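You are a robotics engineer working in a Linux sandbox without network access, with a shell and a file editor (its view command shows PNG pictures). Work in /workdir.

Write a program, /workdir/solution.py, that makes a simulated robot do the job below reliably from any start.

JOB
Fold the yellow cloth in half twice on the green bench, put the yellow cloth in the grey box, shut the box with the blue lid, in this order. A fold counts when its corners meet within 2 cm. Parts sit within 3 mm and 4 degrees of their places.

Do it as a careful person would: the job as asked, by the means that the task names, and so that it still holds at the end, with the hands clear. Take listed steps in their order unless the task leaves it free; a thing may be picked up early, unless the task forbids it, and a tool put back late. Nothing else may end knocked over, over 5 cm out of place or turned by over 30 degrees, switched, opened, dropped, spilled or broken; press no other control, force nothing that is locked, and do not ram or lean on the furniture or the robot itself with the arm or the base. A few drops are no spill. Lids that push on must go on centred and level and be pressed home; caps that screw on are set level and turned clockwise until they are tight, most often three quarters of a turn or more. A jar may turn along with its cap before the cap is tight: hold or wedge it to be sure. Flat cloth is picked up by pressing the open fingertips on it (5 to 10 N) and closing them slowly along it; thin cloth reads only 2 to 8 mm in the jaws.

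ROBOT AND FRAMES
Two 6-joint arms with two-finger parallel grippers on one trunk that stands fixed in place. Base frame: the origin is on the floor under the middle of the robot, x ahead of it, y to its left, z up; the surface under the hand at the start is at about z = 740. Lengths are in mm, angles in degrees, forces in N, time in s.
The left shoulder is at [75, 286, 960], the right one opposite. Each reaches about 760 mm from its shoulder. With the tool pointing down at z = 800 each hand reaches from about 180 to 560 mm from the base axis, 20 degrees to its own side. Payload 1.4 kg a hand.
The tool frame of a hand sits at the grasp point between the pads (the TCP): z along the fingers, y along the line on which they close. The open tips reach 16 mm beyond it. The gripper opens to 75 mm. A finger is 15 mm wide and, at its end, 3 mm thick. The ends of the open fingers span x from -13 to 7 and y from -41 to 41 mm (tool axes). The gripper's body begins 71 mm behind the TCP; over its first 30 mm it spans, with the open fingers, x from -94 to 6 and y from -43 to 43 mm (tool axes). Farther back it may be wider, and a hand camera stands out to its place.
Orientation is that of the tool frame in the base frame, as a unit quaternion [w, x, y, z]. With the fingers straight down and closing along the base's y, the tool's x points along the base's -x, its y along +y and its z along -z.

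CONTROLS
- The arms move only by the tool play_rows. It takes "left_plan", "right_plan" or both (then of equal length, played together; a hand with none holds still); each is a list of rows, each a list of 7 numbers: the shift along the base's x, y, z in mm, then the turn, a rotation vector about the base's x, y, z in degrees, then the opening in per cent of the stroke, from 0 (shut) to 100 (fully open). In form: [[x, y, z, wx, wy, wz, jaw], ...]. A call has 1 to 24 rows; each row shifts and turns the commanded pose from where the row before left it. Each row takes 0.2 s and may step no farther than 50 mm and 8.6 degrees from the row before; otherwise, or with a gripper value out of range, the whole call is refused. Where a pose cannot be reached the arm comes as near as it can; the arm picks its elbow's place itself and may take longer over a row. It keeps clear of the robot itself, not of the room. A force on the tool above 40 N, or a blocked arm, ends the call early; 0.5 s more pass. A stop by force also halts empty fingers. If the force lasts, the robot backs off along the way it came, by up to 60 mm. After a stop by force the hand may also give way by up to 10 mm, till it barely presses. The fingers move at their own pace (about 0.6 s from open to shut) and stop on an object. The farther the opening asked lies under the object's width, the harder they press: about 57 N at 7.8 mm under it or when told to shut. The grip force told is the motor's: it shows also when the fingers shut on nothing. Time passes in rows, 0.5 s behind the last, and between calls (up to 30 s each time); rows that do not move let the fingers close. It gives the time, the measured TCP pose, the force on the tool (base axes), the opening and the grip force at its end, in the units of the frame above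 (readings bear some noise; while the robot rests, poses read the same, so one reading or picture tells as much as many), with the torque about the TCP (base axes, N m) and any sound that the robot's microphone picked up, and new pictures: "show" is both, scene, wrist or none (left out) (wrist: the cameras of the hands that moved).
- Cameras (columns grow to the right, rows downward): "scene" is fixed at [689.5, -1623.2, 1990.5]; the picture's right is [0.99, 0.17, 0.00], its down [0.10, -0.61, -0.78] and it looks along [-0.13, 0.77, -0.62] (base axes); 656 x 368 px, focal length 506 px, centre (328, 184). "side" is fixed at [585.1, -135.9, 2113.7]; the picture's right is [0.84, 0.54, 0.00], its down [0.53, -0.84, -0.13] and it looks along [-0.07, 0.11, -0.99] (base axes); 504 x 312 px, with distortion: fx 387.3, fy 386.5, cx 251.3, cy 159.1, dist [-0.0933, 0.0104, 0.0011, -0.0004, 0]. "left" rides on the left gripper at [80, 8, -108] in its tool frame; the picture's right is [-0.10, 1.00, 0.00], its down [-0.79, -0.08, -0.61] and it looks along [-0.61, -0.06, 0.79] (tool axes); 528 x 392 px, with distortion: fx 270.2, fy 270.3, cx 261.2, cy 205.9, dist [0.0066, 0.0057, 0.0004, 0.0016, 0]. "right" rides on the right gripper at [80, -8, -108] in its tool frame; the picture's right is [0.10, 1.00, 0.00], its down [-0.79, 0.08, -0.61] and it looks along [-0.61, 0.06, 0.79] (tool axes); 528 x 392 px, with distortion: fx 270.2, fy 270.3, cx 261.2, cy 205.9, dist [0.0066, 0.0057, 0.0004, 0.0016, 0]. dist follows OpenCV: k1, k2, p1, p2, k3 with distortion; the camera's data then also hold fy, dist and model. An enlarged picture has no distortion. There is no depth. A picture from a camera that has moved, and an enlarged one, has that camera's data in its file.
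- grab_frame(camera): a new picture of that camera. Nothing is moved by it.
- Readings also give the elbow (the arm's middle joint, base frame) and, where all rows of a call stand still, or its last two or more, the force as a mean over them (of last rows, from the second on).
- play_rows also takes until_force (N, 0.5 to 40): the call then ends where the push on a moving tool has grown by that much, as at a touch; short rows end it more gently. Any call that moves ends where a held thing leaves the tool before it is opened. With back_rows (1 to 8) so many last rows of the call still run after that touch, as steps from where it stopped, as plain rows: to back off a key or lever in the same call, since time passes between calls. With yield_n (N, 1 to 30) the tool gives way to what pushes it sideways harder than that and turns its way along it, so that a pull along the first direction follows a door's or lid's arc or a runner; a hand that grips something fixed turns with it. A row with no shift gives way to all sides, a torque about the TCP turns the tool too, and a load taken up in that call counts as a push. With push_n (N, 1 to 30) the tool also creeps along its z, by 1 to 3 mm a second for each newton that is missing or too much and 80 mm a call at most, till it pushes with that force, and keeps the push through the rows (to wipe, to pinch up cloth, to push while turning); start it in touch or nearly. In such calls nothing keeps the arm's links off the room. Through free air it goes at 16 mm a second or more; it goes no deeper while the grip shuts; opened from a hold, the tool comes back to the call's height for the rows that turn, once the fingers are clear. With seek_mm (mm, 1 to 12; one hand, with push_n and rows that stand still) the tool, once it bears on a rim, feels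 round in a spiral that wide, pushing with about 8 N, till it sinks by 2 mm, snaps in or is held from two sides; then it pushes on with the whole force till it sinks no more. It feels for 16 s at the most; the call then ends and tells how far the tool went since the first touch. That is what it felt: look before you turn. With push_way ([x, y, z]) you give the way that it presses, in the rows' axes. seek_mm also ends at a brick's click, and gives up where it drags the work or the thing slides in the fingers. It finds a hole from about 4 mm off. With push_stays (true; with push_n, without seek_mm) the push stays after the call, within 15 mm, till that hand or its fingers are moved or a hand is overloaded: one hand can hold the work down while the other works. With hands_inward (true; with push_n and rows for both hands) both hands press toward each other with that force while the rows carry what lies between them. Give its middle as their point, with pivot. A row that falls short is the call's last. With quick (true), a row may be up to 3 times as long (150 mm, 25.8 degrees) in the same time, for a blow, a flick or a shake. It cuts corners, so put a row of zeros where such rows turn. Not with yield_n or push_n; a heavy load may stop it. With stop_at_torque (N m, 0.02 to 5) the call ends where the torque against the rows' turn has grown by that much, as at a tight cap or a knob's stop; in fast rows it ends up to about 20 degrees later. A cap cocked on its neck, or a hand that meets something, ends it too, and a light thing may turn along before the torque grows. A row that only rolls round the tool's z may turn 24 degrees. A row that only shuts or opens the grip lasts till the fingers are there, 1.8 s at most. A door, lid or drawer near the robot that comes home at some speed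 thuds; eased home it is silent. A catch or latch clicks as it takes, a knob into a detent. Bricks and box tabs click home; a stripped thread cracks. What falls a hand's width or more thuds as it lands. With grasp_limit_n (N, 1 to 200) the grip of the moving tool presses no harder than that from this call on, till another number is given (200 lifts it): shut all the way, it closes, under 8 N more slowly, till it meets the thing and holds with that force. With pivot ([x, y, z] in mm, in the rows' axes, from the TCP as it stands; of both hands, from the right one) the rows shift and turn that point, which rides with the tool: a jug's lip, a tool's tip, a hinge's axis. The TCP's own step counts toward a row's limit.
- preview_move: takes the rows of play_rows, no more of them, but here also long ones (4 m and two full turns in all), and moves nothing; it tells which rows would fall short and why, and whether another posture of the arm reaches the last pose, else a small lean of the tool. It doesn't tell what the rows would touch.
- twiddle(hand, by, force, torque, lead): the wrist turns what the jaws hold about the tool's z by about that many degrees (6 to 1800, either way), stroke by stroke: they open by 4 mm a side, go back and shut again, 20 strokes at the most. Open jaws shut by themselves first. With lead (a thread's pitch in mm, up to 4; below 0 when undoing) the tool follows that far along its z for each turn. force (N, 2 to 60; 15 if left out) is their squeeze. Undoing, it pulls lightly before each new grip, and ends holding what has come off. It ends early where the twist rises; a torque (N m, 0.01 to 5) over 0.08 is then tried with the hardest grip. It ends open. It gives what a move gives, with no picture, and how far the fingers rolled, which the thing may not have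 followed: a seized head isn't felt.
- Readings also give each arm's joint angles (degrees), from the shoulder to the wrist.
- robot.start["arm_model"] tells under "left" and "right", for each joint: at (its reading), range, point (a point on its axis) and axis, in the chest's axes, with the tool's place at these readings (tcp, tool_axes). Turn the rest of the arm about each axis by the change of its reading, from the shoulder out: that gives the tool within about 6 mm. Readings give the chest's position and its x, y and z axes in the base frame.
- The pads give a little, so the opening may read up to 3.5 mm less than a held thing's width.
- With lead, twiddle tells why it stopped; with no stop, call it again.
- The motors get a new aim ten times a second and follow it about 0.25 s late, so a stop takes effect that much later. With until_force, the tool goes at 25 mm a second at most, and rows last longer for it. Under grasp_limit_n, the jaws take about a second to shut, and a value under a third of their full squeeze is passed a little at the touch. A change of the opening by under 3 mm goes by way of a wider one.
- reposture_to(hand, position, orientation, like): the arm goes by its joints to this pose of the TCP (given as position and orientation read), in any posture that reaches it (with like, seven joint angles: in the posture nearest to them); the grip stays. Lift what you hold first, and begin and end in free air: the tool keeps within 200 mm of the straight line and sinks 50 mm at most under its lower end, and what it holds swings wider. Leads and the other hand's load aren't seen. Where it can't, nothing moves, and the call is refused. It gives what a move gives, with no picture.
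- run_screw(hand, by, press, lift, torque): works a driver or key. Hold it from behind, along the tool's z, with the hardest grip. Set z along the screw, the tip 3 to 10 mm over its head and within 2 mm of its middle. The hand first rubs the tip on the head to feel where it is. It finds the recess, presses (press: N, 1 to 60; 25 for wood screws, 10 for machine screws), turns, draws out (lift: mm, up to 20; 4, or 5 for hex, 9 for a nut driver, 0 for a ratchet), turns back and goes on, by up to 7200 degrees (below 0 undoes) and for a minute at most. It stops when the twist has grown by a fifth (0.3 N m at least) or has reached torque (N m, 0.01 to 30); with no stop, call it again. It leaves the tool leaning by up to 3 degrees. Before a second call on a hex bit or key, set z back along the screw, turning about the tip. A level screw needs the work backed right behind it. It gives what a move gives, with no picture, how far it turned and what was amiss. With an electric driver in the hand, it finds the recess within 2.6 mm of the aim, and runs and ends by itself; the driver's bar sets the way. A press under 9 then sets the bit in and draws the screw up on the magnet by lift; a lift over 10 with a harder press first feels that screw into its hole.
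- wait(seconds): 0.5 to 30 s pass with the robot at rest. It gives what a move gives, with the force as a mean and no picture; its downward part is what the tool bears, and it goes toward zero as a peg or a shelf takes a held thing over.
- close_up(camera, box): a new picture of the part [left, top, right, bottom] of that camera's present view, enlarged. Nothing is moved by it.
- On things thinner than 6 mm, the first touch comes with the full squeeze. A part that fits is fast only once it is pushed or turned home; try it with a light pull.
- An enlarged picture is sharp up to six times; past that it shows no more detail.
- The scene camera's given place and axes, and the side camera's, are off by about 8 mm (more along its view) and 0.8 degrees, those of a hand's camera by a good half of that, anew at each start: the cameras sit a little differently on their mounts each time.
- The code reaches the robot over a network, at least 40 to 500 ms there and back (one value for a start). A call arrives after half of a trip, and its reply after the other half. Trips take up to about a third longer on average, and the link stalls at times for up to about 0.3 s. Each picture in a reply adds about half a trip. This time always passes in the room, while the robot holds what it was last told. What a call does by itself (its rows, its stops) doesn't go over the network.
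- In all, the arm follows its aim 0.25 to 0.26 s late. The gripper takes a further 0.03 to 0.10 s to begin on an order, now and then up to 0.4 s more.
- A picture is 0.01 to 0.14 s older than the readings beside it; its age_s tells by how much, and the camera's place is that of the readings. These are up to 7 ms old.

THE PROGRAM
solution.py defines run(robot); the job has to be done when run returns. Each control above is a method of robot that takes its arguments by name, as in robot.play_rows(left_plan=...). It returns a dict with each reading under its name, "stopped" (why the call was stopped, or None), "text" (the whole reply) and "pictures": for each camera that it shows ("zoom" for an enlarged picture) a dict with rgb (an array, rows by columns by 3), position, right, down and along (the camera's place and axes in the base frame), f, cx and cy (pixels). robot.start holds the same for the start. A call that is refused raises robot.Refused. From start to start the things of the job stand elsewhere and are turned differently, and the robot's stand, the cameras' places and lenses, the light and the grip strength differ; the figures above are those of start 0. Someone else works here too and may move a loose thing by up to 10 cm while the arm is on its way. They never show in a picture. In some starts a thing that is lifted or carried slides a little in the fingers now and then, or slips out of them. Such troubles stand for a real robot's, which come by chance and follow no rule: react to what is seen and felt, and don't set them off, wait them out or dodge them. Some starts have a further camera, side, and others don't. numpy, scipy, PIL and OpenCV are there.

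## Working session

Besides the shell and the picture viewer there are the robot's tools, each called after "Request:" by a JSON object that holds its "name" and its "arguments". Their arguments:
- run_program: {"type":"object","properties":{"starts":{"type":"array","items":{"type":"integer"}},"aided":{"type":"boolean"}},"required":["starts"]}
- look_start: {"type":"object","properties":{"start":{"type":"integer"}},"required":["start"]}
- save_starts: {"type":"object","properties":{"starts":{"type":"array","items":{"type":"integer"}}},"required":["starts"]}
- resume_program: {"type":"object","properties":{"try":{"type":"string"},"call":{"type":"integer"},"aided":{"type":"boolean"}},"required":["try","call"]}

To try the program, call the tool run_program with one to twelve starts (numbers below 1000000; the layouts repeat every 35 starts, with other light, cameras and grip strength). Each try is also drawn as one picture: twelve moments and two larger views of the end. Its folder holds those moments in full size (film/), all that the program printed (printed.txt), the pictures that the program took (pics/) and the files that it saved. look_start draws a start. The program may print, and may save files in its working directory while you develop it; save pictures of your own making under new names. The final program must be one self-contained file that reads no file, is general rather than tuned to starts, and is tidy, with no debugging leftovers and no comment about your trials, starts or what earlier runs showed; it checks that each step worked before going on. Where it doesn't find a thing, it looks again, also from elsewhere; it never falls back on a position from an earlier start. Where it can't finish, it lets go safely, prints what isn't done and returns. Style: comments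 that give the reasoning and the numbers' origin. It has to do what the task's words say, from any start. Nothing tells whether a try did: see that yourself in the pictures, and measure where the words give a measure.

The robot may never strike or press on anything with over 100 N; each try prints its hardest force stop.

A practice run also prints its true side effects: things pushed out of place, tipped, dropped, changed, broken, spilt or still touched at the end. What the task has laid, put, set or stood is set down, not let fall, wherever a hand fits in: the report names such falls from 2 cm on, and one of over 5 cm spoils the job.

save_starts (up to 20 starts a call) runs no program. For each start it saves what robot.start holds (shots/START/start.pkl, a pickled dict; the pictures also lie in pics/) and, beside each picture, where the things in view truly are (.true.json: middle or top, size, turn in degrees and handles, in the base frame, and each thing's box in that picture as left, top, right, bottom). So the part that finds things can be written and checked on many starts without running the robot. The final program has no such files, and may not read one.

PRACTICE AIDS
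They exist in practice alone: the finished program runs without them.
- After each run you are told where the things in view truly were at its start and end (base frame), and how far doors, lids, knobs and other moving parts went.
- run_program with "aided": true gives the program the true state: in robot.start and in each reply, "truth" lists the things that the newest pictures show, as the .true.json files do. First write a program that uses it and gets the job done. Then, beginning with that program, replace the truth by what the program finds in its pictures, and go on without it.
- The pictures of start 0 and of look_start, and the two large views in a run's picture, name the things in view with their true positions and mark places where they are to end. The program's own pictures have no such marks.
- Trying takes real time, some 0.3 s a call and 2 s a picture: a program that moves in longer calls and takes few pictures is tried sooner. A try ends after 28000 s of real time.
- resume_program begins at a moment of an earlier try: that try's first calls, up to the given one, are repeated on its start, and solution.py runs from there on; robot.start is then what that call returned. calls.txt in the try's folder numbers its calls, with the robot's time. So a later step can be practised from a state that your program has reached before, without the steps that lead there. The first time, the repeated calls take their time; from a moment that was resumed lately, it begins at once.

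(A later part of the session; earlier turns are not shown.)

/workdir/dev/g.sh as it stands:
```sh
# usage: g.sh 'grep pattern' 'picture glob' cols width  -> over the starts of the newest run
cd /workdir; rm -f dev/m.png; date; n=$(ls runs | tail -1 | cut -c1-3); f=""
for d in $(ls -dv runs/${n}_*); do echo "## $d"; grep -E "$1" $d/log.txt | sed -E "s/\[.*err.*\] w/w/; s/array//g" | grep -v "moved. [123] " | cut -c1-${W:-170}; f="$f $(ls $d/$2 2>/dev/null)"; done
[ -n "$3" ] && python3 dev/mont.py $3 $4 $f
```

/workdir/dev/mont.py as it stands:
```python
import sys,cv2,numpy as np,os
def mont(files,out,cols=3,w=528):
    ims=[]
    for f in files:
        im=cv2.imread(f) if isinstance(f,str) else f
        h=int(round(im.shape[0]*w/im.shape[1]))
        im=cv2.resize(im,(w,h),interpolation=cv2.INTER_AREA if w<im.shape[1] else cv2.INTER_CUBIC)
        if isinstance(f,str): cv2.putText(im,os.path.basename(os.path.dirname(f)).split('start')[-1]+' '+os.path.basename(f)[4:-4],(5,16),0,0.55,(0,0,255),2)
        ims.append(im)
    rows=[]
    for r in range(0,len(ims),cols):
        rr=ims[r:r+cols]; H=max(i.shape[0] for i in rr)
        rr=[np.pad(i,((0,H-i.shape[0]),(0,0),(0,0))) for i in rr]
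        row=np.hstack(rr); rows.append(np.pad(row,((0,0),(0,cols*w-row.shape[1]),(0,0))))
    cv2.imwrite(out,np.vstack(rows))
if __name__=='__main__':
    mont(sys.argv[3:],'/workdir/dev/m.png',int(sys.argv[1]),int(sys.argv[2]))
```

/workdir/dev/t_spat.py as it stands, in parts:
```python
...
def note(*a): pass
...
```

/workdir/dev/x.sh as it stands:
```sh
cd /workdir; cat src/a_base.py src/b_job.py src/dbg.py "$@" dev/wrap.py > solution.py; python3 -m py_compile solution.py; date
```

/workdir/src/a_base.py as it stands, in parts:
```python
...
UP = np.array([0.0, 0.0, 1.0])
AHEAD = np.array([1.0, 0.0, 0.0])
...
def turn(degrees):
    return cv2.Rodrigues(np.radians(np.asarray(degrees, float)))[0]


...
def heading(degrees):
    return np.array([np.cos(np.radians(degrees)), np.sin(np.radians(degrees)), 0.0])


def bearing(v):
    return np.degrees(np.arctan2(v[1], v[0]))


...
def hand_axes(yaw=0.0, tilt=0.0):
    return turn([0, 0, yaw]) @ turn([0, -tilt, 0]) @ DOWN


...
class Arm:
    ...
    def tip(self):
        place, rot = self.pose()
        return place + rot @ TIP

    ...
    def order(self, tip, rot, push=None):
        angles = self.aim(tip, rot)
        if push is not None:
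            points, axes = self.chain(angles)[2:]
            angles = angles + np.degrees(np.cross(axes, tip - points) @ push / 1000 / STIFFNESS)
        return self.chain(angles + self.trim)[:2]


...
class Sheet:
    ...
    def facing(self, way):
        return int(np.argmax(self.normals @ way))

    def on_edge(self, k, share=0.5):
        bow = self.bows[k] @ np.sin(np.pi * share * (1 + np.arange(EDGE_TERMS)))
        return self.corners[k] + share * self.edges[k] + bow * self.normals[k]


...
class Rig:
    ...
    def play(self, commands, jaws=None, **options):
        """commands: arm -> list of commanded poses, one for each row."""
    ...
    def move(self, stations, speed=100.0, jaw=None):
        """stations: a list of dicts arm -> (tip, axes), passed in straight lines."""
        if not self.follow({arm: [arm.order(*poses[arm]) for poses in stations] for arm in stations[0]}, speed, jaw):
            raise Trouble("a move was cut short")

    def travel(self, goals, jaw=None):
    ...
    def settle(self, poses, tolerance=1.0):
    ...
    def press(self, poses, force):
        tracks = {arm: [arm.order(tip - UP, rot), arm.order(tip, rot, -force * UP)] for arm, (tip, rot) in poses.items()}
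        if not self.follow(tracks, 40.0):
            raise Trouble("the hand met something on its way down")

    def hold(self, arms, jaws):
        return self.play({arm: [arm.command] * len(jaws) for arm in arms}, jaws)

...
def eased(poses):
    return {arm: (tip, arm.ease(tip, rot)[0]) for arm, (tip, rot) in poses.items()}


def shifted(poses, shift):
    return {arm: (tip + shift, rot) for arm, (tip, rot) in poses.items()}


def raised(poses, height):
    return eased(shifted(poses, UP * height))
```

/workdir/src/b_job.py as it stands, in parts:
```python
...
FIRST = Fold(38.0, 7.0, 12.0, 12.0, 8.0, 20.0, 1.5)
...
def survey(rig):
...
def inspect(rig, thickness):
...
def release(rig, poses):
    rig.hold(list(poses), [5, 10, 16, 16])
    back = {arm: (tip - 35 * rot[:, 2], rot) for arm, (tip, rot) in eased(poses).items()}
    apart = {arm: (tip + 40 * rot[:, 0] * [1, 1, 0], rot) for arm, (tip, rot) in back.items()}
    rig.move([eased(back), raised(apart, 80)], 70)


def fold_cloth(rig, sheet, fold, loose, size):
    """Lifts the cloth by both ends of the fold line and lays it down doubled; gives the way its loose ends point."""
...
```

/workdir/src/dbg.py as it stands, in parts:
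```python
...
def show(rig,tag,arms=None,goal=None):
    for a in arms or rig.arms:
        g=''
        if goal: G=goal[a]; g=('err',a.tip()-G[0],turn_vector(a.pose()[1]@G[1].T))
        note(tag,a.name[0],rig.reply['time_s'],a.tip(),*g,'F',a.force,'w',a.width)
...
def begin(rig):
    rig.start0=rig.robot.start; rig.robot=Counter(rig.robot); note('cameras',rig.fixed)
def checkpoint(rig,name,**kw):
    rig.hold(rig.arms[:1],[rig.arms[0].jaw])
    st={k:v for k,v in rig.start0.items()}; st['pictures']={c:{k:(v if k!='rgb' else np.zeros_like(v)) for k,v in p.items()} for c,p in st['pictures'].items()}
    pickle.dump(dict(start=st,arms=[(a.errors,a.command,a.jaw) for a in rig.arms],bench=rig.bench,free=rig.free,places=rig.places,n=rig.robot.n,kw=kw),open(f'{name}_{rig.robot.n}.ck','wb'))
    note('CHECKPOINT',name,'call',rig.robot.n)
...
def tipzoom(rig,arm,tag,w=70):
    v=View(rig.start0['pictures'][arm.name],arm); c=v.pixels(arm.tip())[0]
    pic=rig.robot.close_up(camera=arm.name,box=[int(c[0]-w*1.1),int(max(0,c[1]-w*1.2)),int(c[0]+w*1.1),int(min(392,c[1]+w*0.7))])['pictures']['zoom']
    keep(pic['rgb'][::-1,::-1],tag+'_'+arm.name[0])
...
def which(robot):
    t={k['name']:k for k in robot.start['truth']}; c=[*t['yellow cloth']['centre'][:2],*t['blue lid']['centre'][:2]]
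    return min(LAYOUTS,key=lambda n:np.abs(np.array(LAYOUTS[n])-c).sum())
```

```bash
cd /workdir && cat > dev/e23.py <<'E'
# per round, per hand: opening, bite, force, lean (a number, or -h for asin(h/w))
VAR={1:[((30,22,3,15),(30,22,6,15)),((45,35,3,15),(45,35,6,15))],
     2:[((30,22,3,10),(30,22,6,10)),((45,35,3,8),(45,35,6,8))],
     12:[((36,28,6,-3),(36,28,6,-4)),((55,45,6,-3),(55,45,6,-4))],
     13:[((30,22,3,25),(30,22,2,35)),((45,35,3,25),(45,35,2,35))],
     14:[((30,22,10,-3.5),(30,22,4,-3.5)),((45,35,10,-3.5),(45,35,4,-3.5))],
     15:[((30,22,10,15),(30,22,10,20)),((45,35,6,-5),(45,35,6,-6))]}
def blade(edge, yaw, lean, opening, roll, tilt=8):
    rot=turn(-lean*heading(yaw+90))@hand_axes(yaw+roll,tilt)
    n=np.cos(np.radians(lean))*heading(yaw)+np.sin(np.radians(lean))*UP
    return edge+n*opening/2, rot
def run(robot):
    global strip_site
    rig=Rig(robot); begin(rig); L,R=rig.arms
    V=VAR[which(robot)]
    strip_site=lambda rig,size:(np.array([400.,0,rig.bench]),0)
    sheet=survey(rig); size=sheet.lengths.mean()
    loose=fold_cloth(rig,sheet,FIRST,AHEAD,size)
    for n,own in enumerate(V):
        sheet=inspect(rig,10.0); note('VAR',V[n])
        if n==0: checkpoint(rig,'s1',sheet=(sheet.corners,sheet.bows),loose=loose,size=size)
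        F={}
        for a,(opening,bite,force,lean) in zip(rig.arms,own):
            k=sheet.facing(heading(90*a.side)); out=sheet.normals[k]; share=(0.15,0.3)[n]
            E=sheet.on_edge(k,share if a is L else 1-share)
            def pose(t,a=a,E=E,out=out,opening=opening,bite=bite,lean=lean):
                w=opening*(1-t); l=lean if lean>0 else np.degrees(np.arcsin(min(-lean/max(w,1),.3)))
                return blade(E-out*(bite-w)+3*np.sin(np.radians(l))*UP,bearing(-out),l,w,90*a.side,12)
            F[a]=pose,opening,force,out
        G={a:F[a][0](0) for a in F}
        rig.travel(raised(G,70),30); rig.move([shifted(G,10*UP)],80)
        for a in F: rig.hold([a],[F[a][1]]*2)
        rig.settle(shifted(G,10*UP))
        for a in F:
            pose,opening,force,out=F[a]
            rig.press({a:G[a]},force); show(rig,'press',[a],G)
            for ts in (np.linspace(.1,.6,6),[.7,.8,.9,1,1,1]):
                rig.play({a:[a.order(*pose(t),-force*UP) for t in ts]},[opening*(1-t) for t in ts])
                e=a.tip()-pose(ts[-1])[0]; note('  swept',a.name[0],'w',a.width,'lag',e@out,'dz',e[2],a.force)
                if ts[-1]<1: tipzoom(rig,a,'X',70)
        H={a:F[a][0](1) for a in F}
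        up={a:(t+40*UP-10*F[a][3],r) for a,(t,r) in H.items()}
        rig.move([H,up],50)
        for a in G: tipzoom(rig,a,'X',70)
        dn={a:(t+8*UP+10*F[a][3],turn(35*np.cross(UP,F[a][3]))@r) for a,(t,r) in H.items()}
        rig.move([eased(dn)],50); release(rig,dn)
E
bash dev/x.sh dev/e23.py
```

```text
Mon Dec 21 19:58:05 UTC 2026
```

Request:
{"name": "run_program", "arguments": {"starts": [1,2,12,13,14,15], "aided": true}}

```text
start 1: the program ran to its end; ended at 83 s after 59 calls; force stops 0; side effects: gc cloth is still touched; picture: runs/042_start1/film.png
truly, at the start (base frame, mm): yellow cloth middle [479.0, -72.0, 741.0]; green bench top [599.0, -50.0, 740.0], turned -90.0 degrees; box top [450.0, -370.0, 744.0], turned -90.0 degrees; blue lid middle [436.0, 246.0, 758.0], turned 1.0 degrees; grey box middle [450.0, -370.0, 762.0], turned -90.0 degrees
truly, at the end (base frame, mm): yellow cloth middle [406.0, 1.0, 744.0]; green bench top [599.0, -50.0, 740.0], turned -90.0 degrees; box top [450.0, -370.0, 744.0], turned -90.0 degrees; blue lid middle [439.0, 234.0, 758.0], turned 1.0 degrees; grey box middle [450.0, -370.0, 762.0], turned -90.0 degrees

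start 2: the program ran to its end; ended at 75 s after 56 calls; force stops 0; side effects: gc cloth is still touched; picture: runs/042_start2/film.png
truly, at the start (base frame, mm): yellow cloth middle [447.0, -26.0, 741.0]; green bench top [549.0, -50.0, 740.0], turned -90.0 degrees; box top [400.0, -370.0, 744.0], turned -90.0 degrees; blue lid middle [412.0, 326.0, 758.0], turned -103.0 degrees; grey box middle [400.0, -370.0, 762.0], turned -90.0 degrees
truly, at the end (base frame, mm): yellow cloth middle [406.0, 5.0, 742.0]; green bench top [549.0, -50.0, 740.0], turned -90.0 degrees; box top [400.0, -370.0, 744.0], turned -90.0 degrees; blue lid middle [412.0, 326.0, 758.0], turned -103.0 degrees; grey box middle [400.0, -370.0, 762.0], turned -90.0 degrees

start 12: the program ran to its end; ended at 119 s after 85 calls; force stops 0; side effects: none; picture: runs/042_start12/film.png
truly, at the start (base frame, mm): yellow cloth middle [458.0, -19.0, 741.0]; green bench top [599.0, 0.0, 740.0], turned -90.0 degrees; box top [450.0, -320.0, 744.0], turned -90.0 degrees; blue lid middle [472.0, 371.0, 758.0], turned 111.0 degrees; grey box middle [450.0, -320.0, 762.0], turned -90.0 degrees
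truly, at the end (base frame, mm): yellow cloth middle [410.0, 24.0, 743.0]; green bench top [599.0, 0.0, 740.0], turned -90.0 degrees; box top [447.0, -344.0, 744.0], turned -89.0 degrees; blue lid middle [472.0, 371.0, 758.0], turned 111.0 degrees; grey box middle [447.0, -344.0, 762.0], turned -89.0 degrees

start 13: the program ran to its end; ended at 129 s after 88 calls; force stops 2, the hardest at 40 N; side effects: none; picture: runs/042_start13/film.png
truly, at the start (base frame, mm): yellow cloth middle [426.0, -17.0, 741.0]; green bench top [599.0, 0.0, 740.0], turned -90.0 degrees; box top [450.0, -320.0, 744.0], turned -90.0 degrees; blue lid middle [504.0, 355.0, 758.0], turned 124.0 degrees; grey box middle [450.0, -320.0, 762.0], turned -90.0 degrees
truly, at the end (base frame, mm): yellow cloth middle [406.0, 6.0, 743.0]; green bench top [599.0, 0.0, 740.0], turned -90.0 degrees; box top [439.0, -382.0, 744.0], turned -91.0 degrees; blue lid middle [504.0, 355.0, 758.0], turned 124.0 degrees; grey box middle [439.0, -382.0, 762.0], turned -91.0 degrees

start 14: the program ran to its end; ended at 76 s after 56 calls; force stops 1, the hardest at 40 N; side effects: gc cloth is still touched; picture: runs/042_start14/film.png
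truly, at the start (base frame, mm): yellow cloth middle [416.0, -40.0, 741.0]; green bench top [549.0, -50.0, 740.0], turned -90.0 degrees; box top [400.0, -370.0, 744.0], turned -90.0 degrees; blue lid middle [440.0, 389.0, 758.0], turned -97.0 degrees; grey box middle [400.0, -370.0, 762.0], turned -90.0 degrees
truly, at the end (base frame, mm): yellow cloth middle [408.0, 13.0, 742.0]; green bench top [549.0, -50.0, 740.0], turned -90.0 degrees; box top [400.0, -370.0, 744.0], turned -90.0 degrees; blue lid middle [440.0, 389.0, 758.0], turned -97.0 degrees; grey box middle [400.0, -370.0, 762.0], turned -90.0 degrees

start 15: the program ran to its end; ended at 144 s after 87 calls; force stops 1, the hardest at 40 N; side effects: none; picture: runs/042_start15/film.png
truly, at the start (base frame, mm): yellow cloth middle [434.0, -15.0, 741.0]; green bench top [599.0, 0.0, 740.0], turned -90.0 degrees; box top [450.0, -320.0, 744.0], turned -90.0 degrees; blue lid middle [448.0, 346.0, 758.0], turned -45.0 degrees; grey box middle [450.0, -320.0, 762.0], turned -90.0 degrees
truly, at the end (base frame, mm): yellow cloth middle [408.0, 1.0, 743.0]; green bench top [599.0, 0.0, 740.0], turned -90.0 degrees; box top [443.0, -348.0, 744.0], turned -88.0 degrees; blue lid middle [448.0, 346.0, 758.0], turned -45.0 degrees; grey box middle [443.0, -348.0, 762.0], turned -88.0 degrees
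```

```bash
cd /workdir && W=90 bash dev/g.sh 'VAR|STOP|TROU|swept' 'z*_X*.png' 8 240
```

```text
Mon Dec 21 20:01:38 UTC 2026
## runs/042_start1
VAR ((30, 22, 3, 15), (30, 22, 6, 15))
  swept l w 11.8 lag 8.58 dz 10.32 [-2.1  4.2 12.1]
  swept l w 0.0 lag 2.48 dz 11.12 [-2.2  2.7 10.1]
  swept r w 12.0 lag 12.43 dz 0.1 [-1.8 -3.6  9.2]
  swept r w 4.1 lag 13.28 dz 1.2 [-0.5 -3.   7.6]
STOPPED 83.0 ['stopped in row 7 (right hand): the held thing left the tool; the commanded 
TROUBLE crash Trouble('a move was cut short') ['run:1299', 'move:571']
## runs/042_start2
VAR ((30, 22, 3, 10), (30, 22, 6, 10))
  swept l w 11.2 lag 7.36 dz -1.15 [-2.   2.   5.6]
  swept l w 3.9 lag 8.21 dz 1.71 [-2.   2.8  5.7]
  swept r w 11.8 lag 10.01 dz 0.44 [-0.6 -3.1  9.2]
  swept r w 0.0 lag 9.55 dz 2.26 [-0.7 -3.2  9.8]
STOPPED 74.6 ['stopped in row 7 (right hand): the held thing left the tool; the commanded 
TROUBLE crash Trouble('a move was cut short') ['run:1299', 'move:571']
## runs/042_start12
VAR ((36, 28, 6, -3), (36, 28, 6, -4))
  swept l w 13.4 lag 11.92 dz -1.09 [ 3.3 -1.3  8.7]
  swept l w 6.8 lag 16.67 dz 0.24 [-1.5  3.4  9.4]
  swept r w 14.3 lag 14.33 dz -1.01 [ 0.3 -1.9  7.4]
  swept r w 0.0 lag 23.48 dz -0.87 [-2.4 -4.9 10.4]
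VAR ((55, 45, 6, -3), (55, 45, 6, -4))
  swept l w 21.9 lag 10.29 dz -0.53 [0.8 0.2 7.9]
  swept l w 6.8 lag 22.03 dz 0.28 [-1.2  5.3 10.9]
  swept r w 20.1 lag 18.2 dz -1.43 [ 0.5 -1.6  8.2]
  swept r w 4.1 lag 15.35 dz 0.15 [-0.9 -3.3  9.8]
## runs/042_start13
VAR ((30, 22, 3, 25), (30, 22, 2, 35))
  swept l w 12.1 lag 11.05 dz -2.08 [-2.   3.4  6.1]
  swept l w 0.1 lag 7.75 dz -0.65 [-0.4  1.6  3.9]
  swept r w 12.1 lag 5.14 dz 1.61 [ 0.  -2.1  3.3]
  swept r w 0.9 lag 3.29 dz 3.96 [ 0.  -1.1  2.8]
VAR ((45, 35, 3, 25), (45, 35, 2, 35))
  swept l w 18.4 lag 11.8 dz -1.88 [-2.6  4.2  8.1]
  swept l w 2.1 lag 4.82 dz 0.59 [-0.6  1.8  6.2]
STOPPED 117.4 ['stopped in row 5 (right hand): the force on the tool passed its limit at 4
  swept r w 22.7 lag 15.08 dz 2.42 [ 0.2 -0.4 -0.3]
STOPPED 118.9 ['stopped in row 4 (right hand): the force on the tool passed its limit at 4
  swept r w 6.1 lag 15.95 dz 4.27 [ 1.9 -0.4 -0.1]
## runs/042_start14
VAR ((30, 22, 10, -3.5), (30, 22, 4, -3.5))
  swept l w 12.3 lag 15.04 dz -1.03 [ 1.4  1.8 11.9]
  swept l w 0.9 lag 21.74 dz -0.47 [-0.6  4.7 13.8]
  swept r w 11.9 lag 8.92 dz 0.47 [-0.2 -1.1  5.5]
STOPPED 74.2 ['stopped in row 3 (right hand): the force on the tool passed its limit at 40
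  swept r w 5.1 lag 15.1 dz 1.39 [-0.4  0.9  0. ]
STOPPED 75.9 ['stopped in row 6 (left hand): the held thing left the tool; the commanded p
TROUBLE crash Trouble('a move was cut short') ['run:1299', 'move:571']
## runs/042_start15
VAR ((30, 22, 10, 15), (30, 22, 10, 20))
  swept l w 12.2 lag 15.8 dz -2.5 [-1.8  2.3 12.5]
  swept l w 0.0 lag 17.94 dz -0.67 [-2.5  3.8 13.9]
  swept r w 12.2 lag 14.15 dz -1.28 [ 0.  -3.  11.3]
STOPPED 94.1 ['stopped in row 4 (right hand): the force on the tool passed its limit at 40
  swept r w 0.2 lag 23.49 dz 1.04 [-0.2  0.2  0.7]
VAR ((45, 35, 6, -5), (45, 35, 6, -6))
  swept l w 18.2 lag 12.94 dz -0.7 [1.  0.8 2.3]
  swept l w 1.3 lag 8.91 dz 3.25 [-2.9  2.1  4.7]
  swept r w 18.5 lag 18.43 dz -1.08 [ 0.8 -3.3  9.3]
  swept r w 2.0 lag 17.01 dz 0.64 [-1.8 -3.9  9.6]
```

View /workdir/dev/m.png

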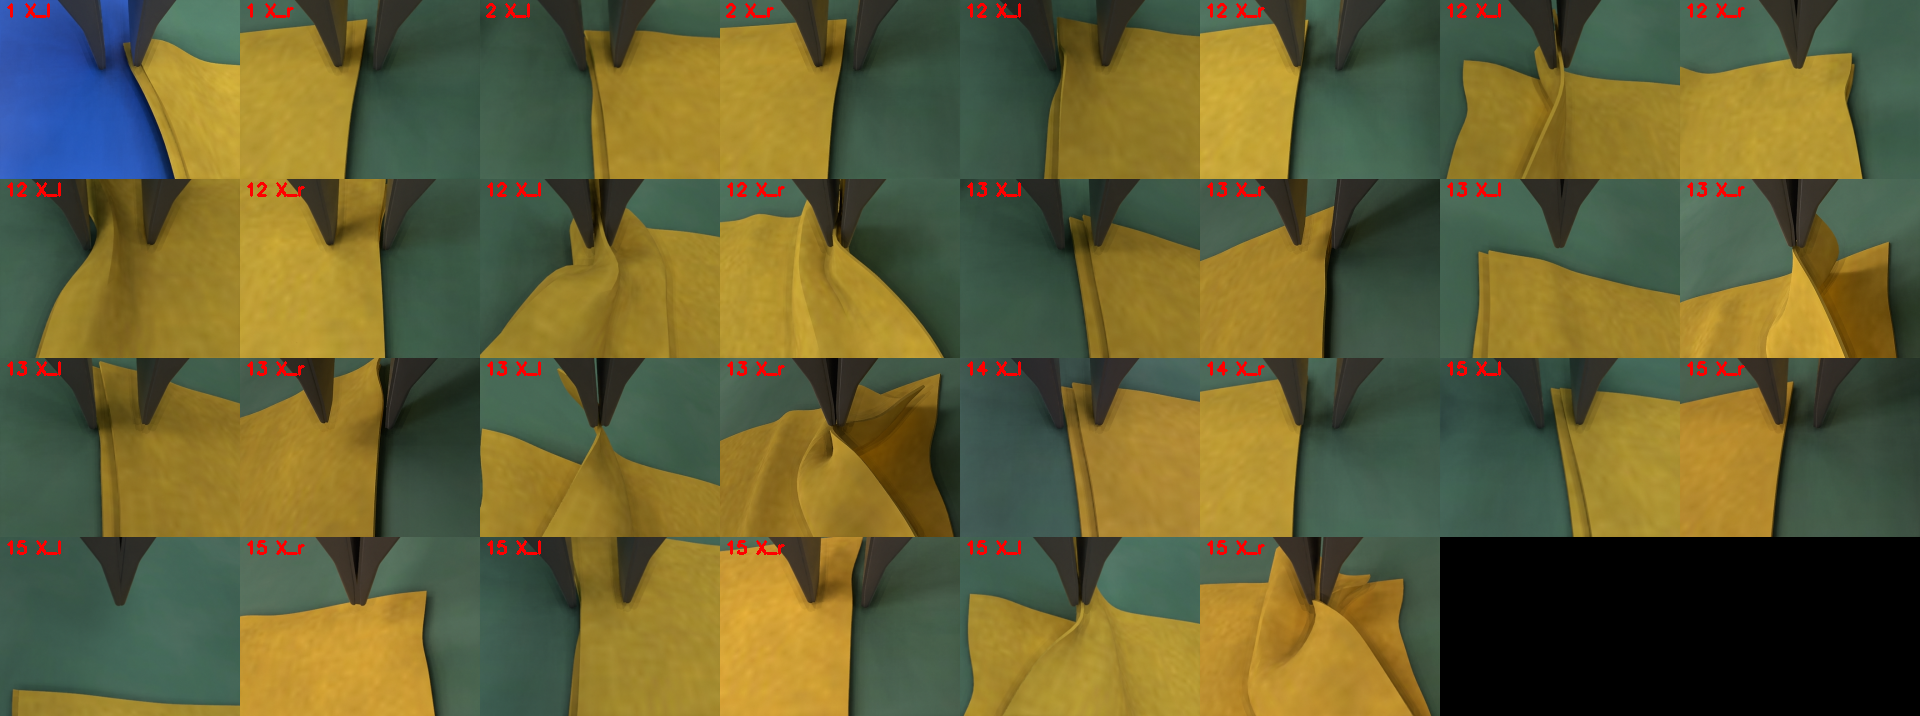

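```bash
cd /workdir && grep -h VAR runs/031_*/log.txt runs/032_*/log.txt; python3 dev/mont.py 6 320 runs/031_*/z*Xpacket.png runs/032_*/z*Xpacket.png runs/032_start1[45]/z*Xlift*.png runs/032_start12/z*Xlift*.png
```

```text
VAR {}
VAR {'oi': 8}
VAR {'oi': 4}
VAR {'opening': 45}
VAR {'opening': 30}
VAR {'push': 0, 'down': 0}
VAR {'width': 141}
VAR {'width': 147}
VAR {'width': 141}
VAR {'width': 152}
VAR {'width': 152}
VAR {'width': 147}
```

View /workdir/dev/m.png

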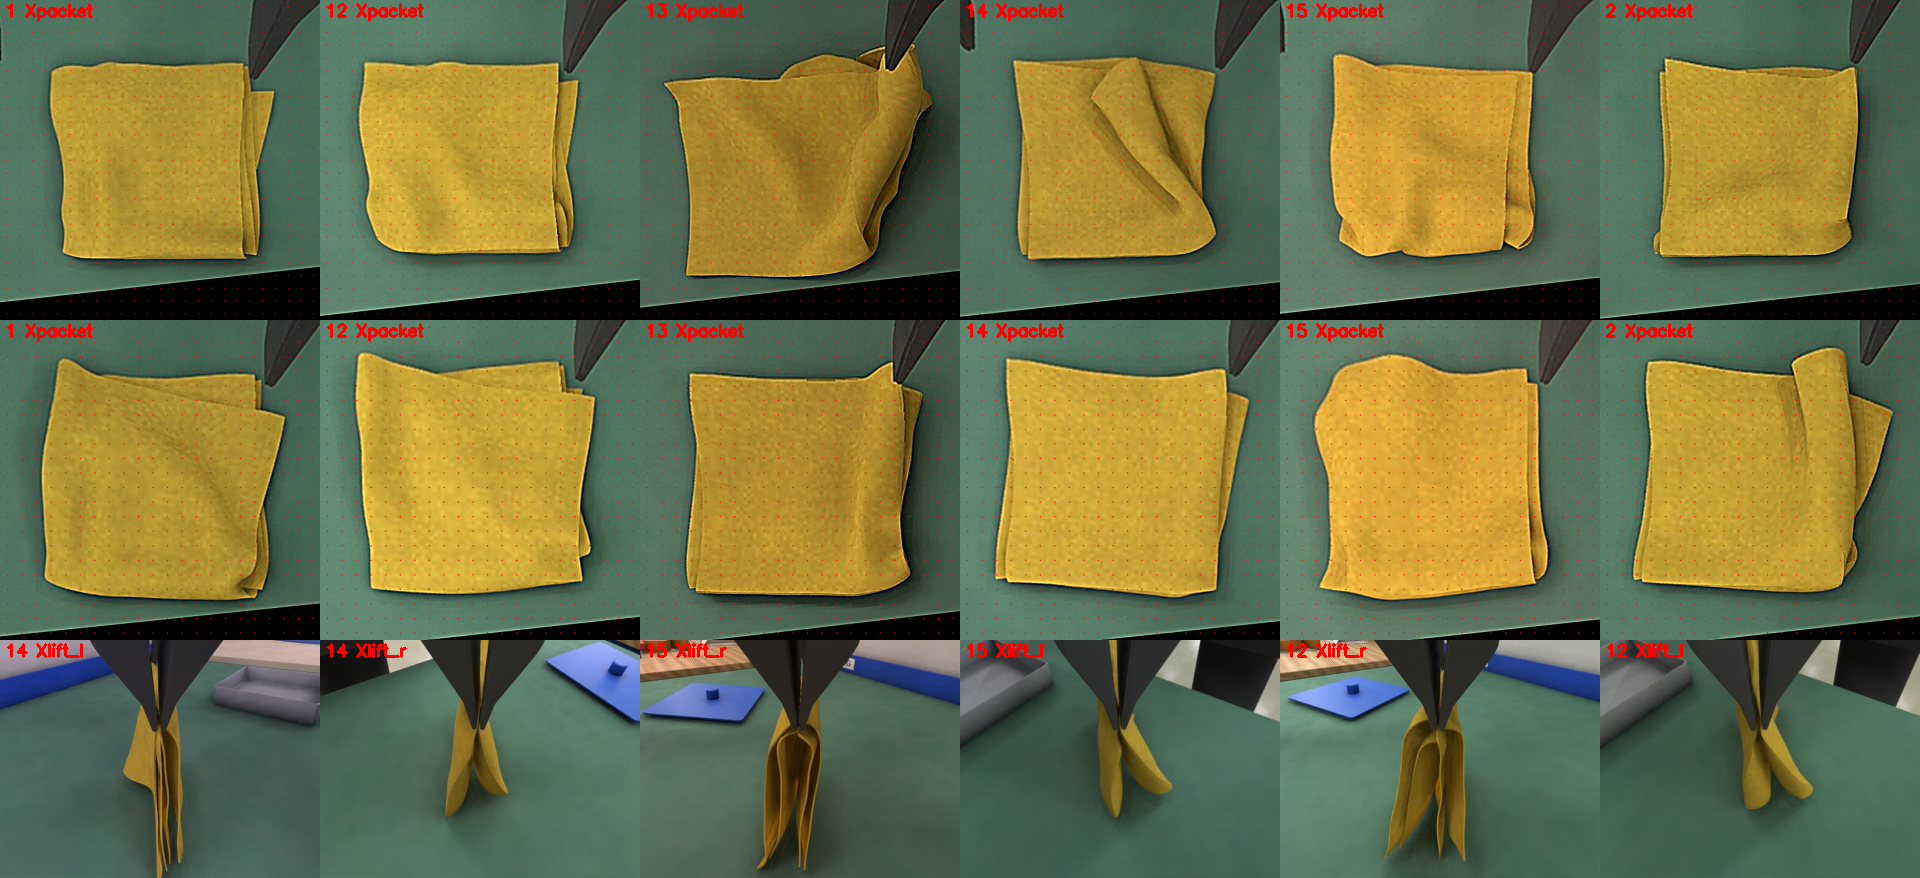

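```bash
cd /workdir && python3 dev/mont.py 6 320 runs/033_*/z*Xraised*.png runs/033_*/z*Xshut*.png runs/033_*/z*Xup*.png  runs/033_*/z*Xlaid*.png
```

```text
(no output)
```

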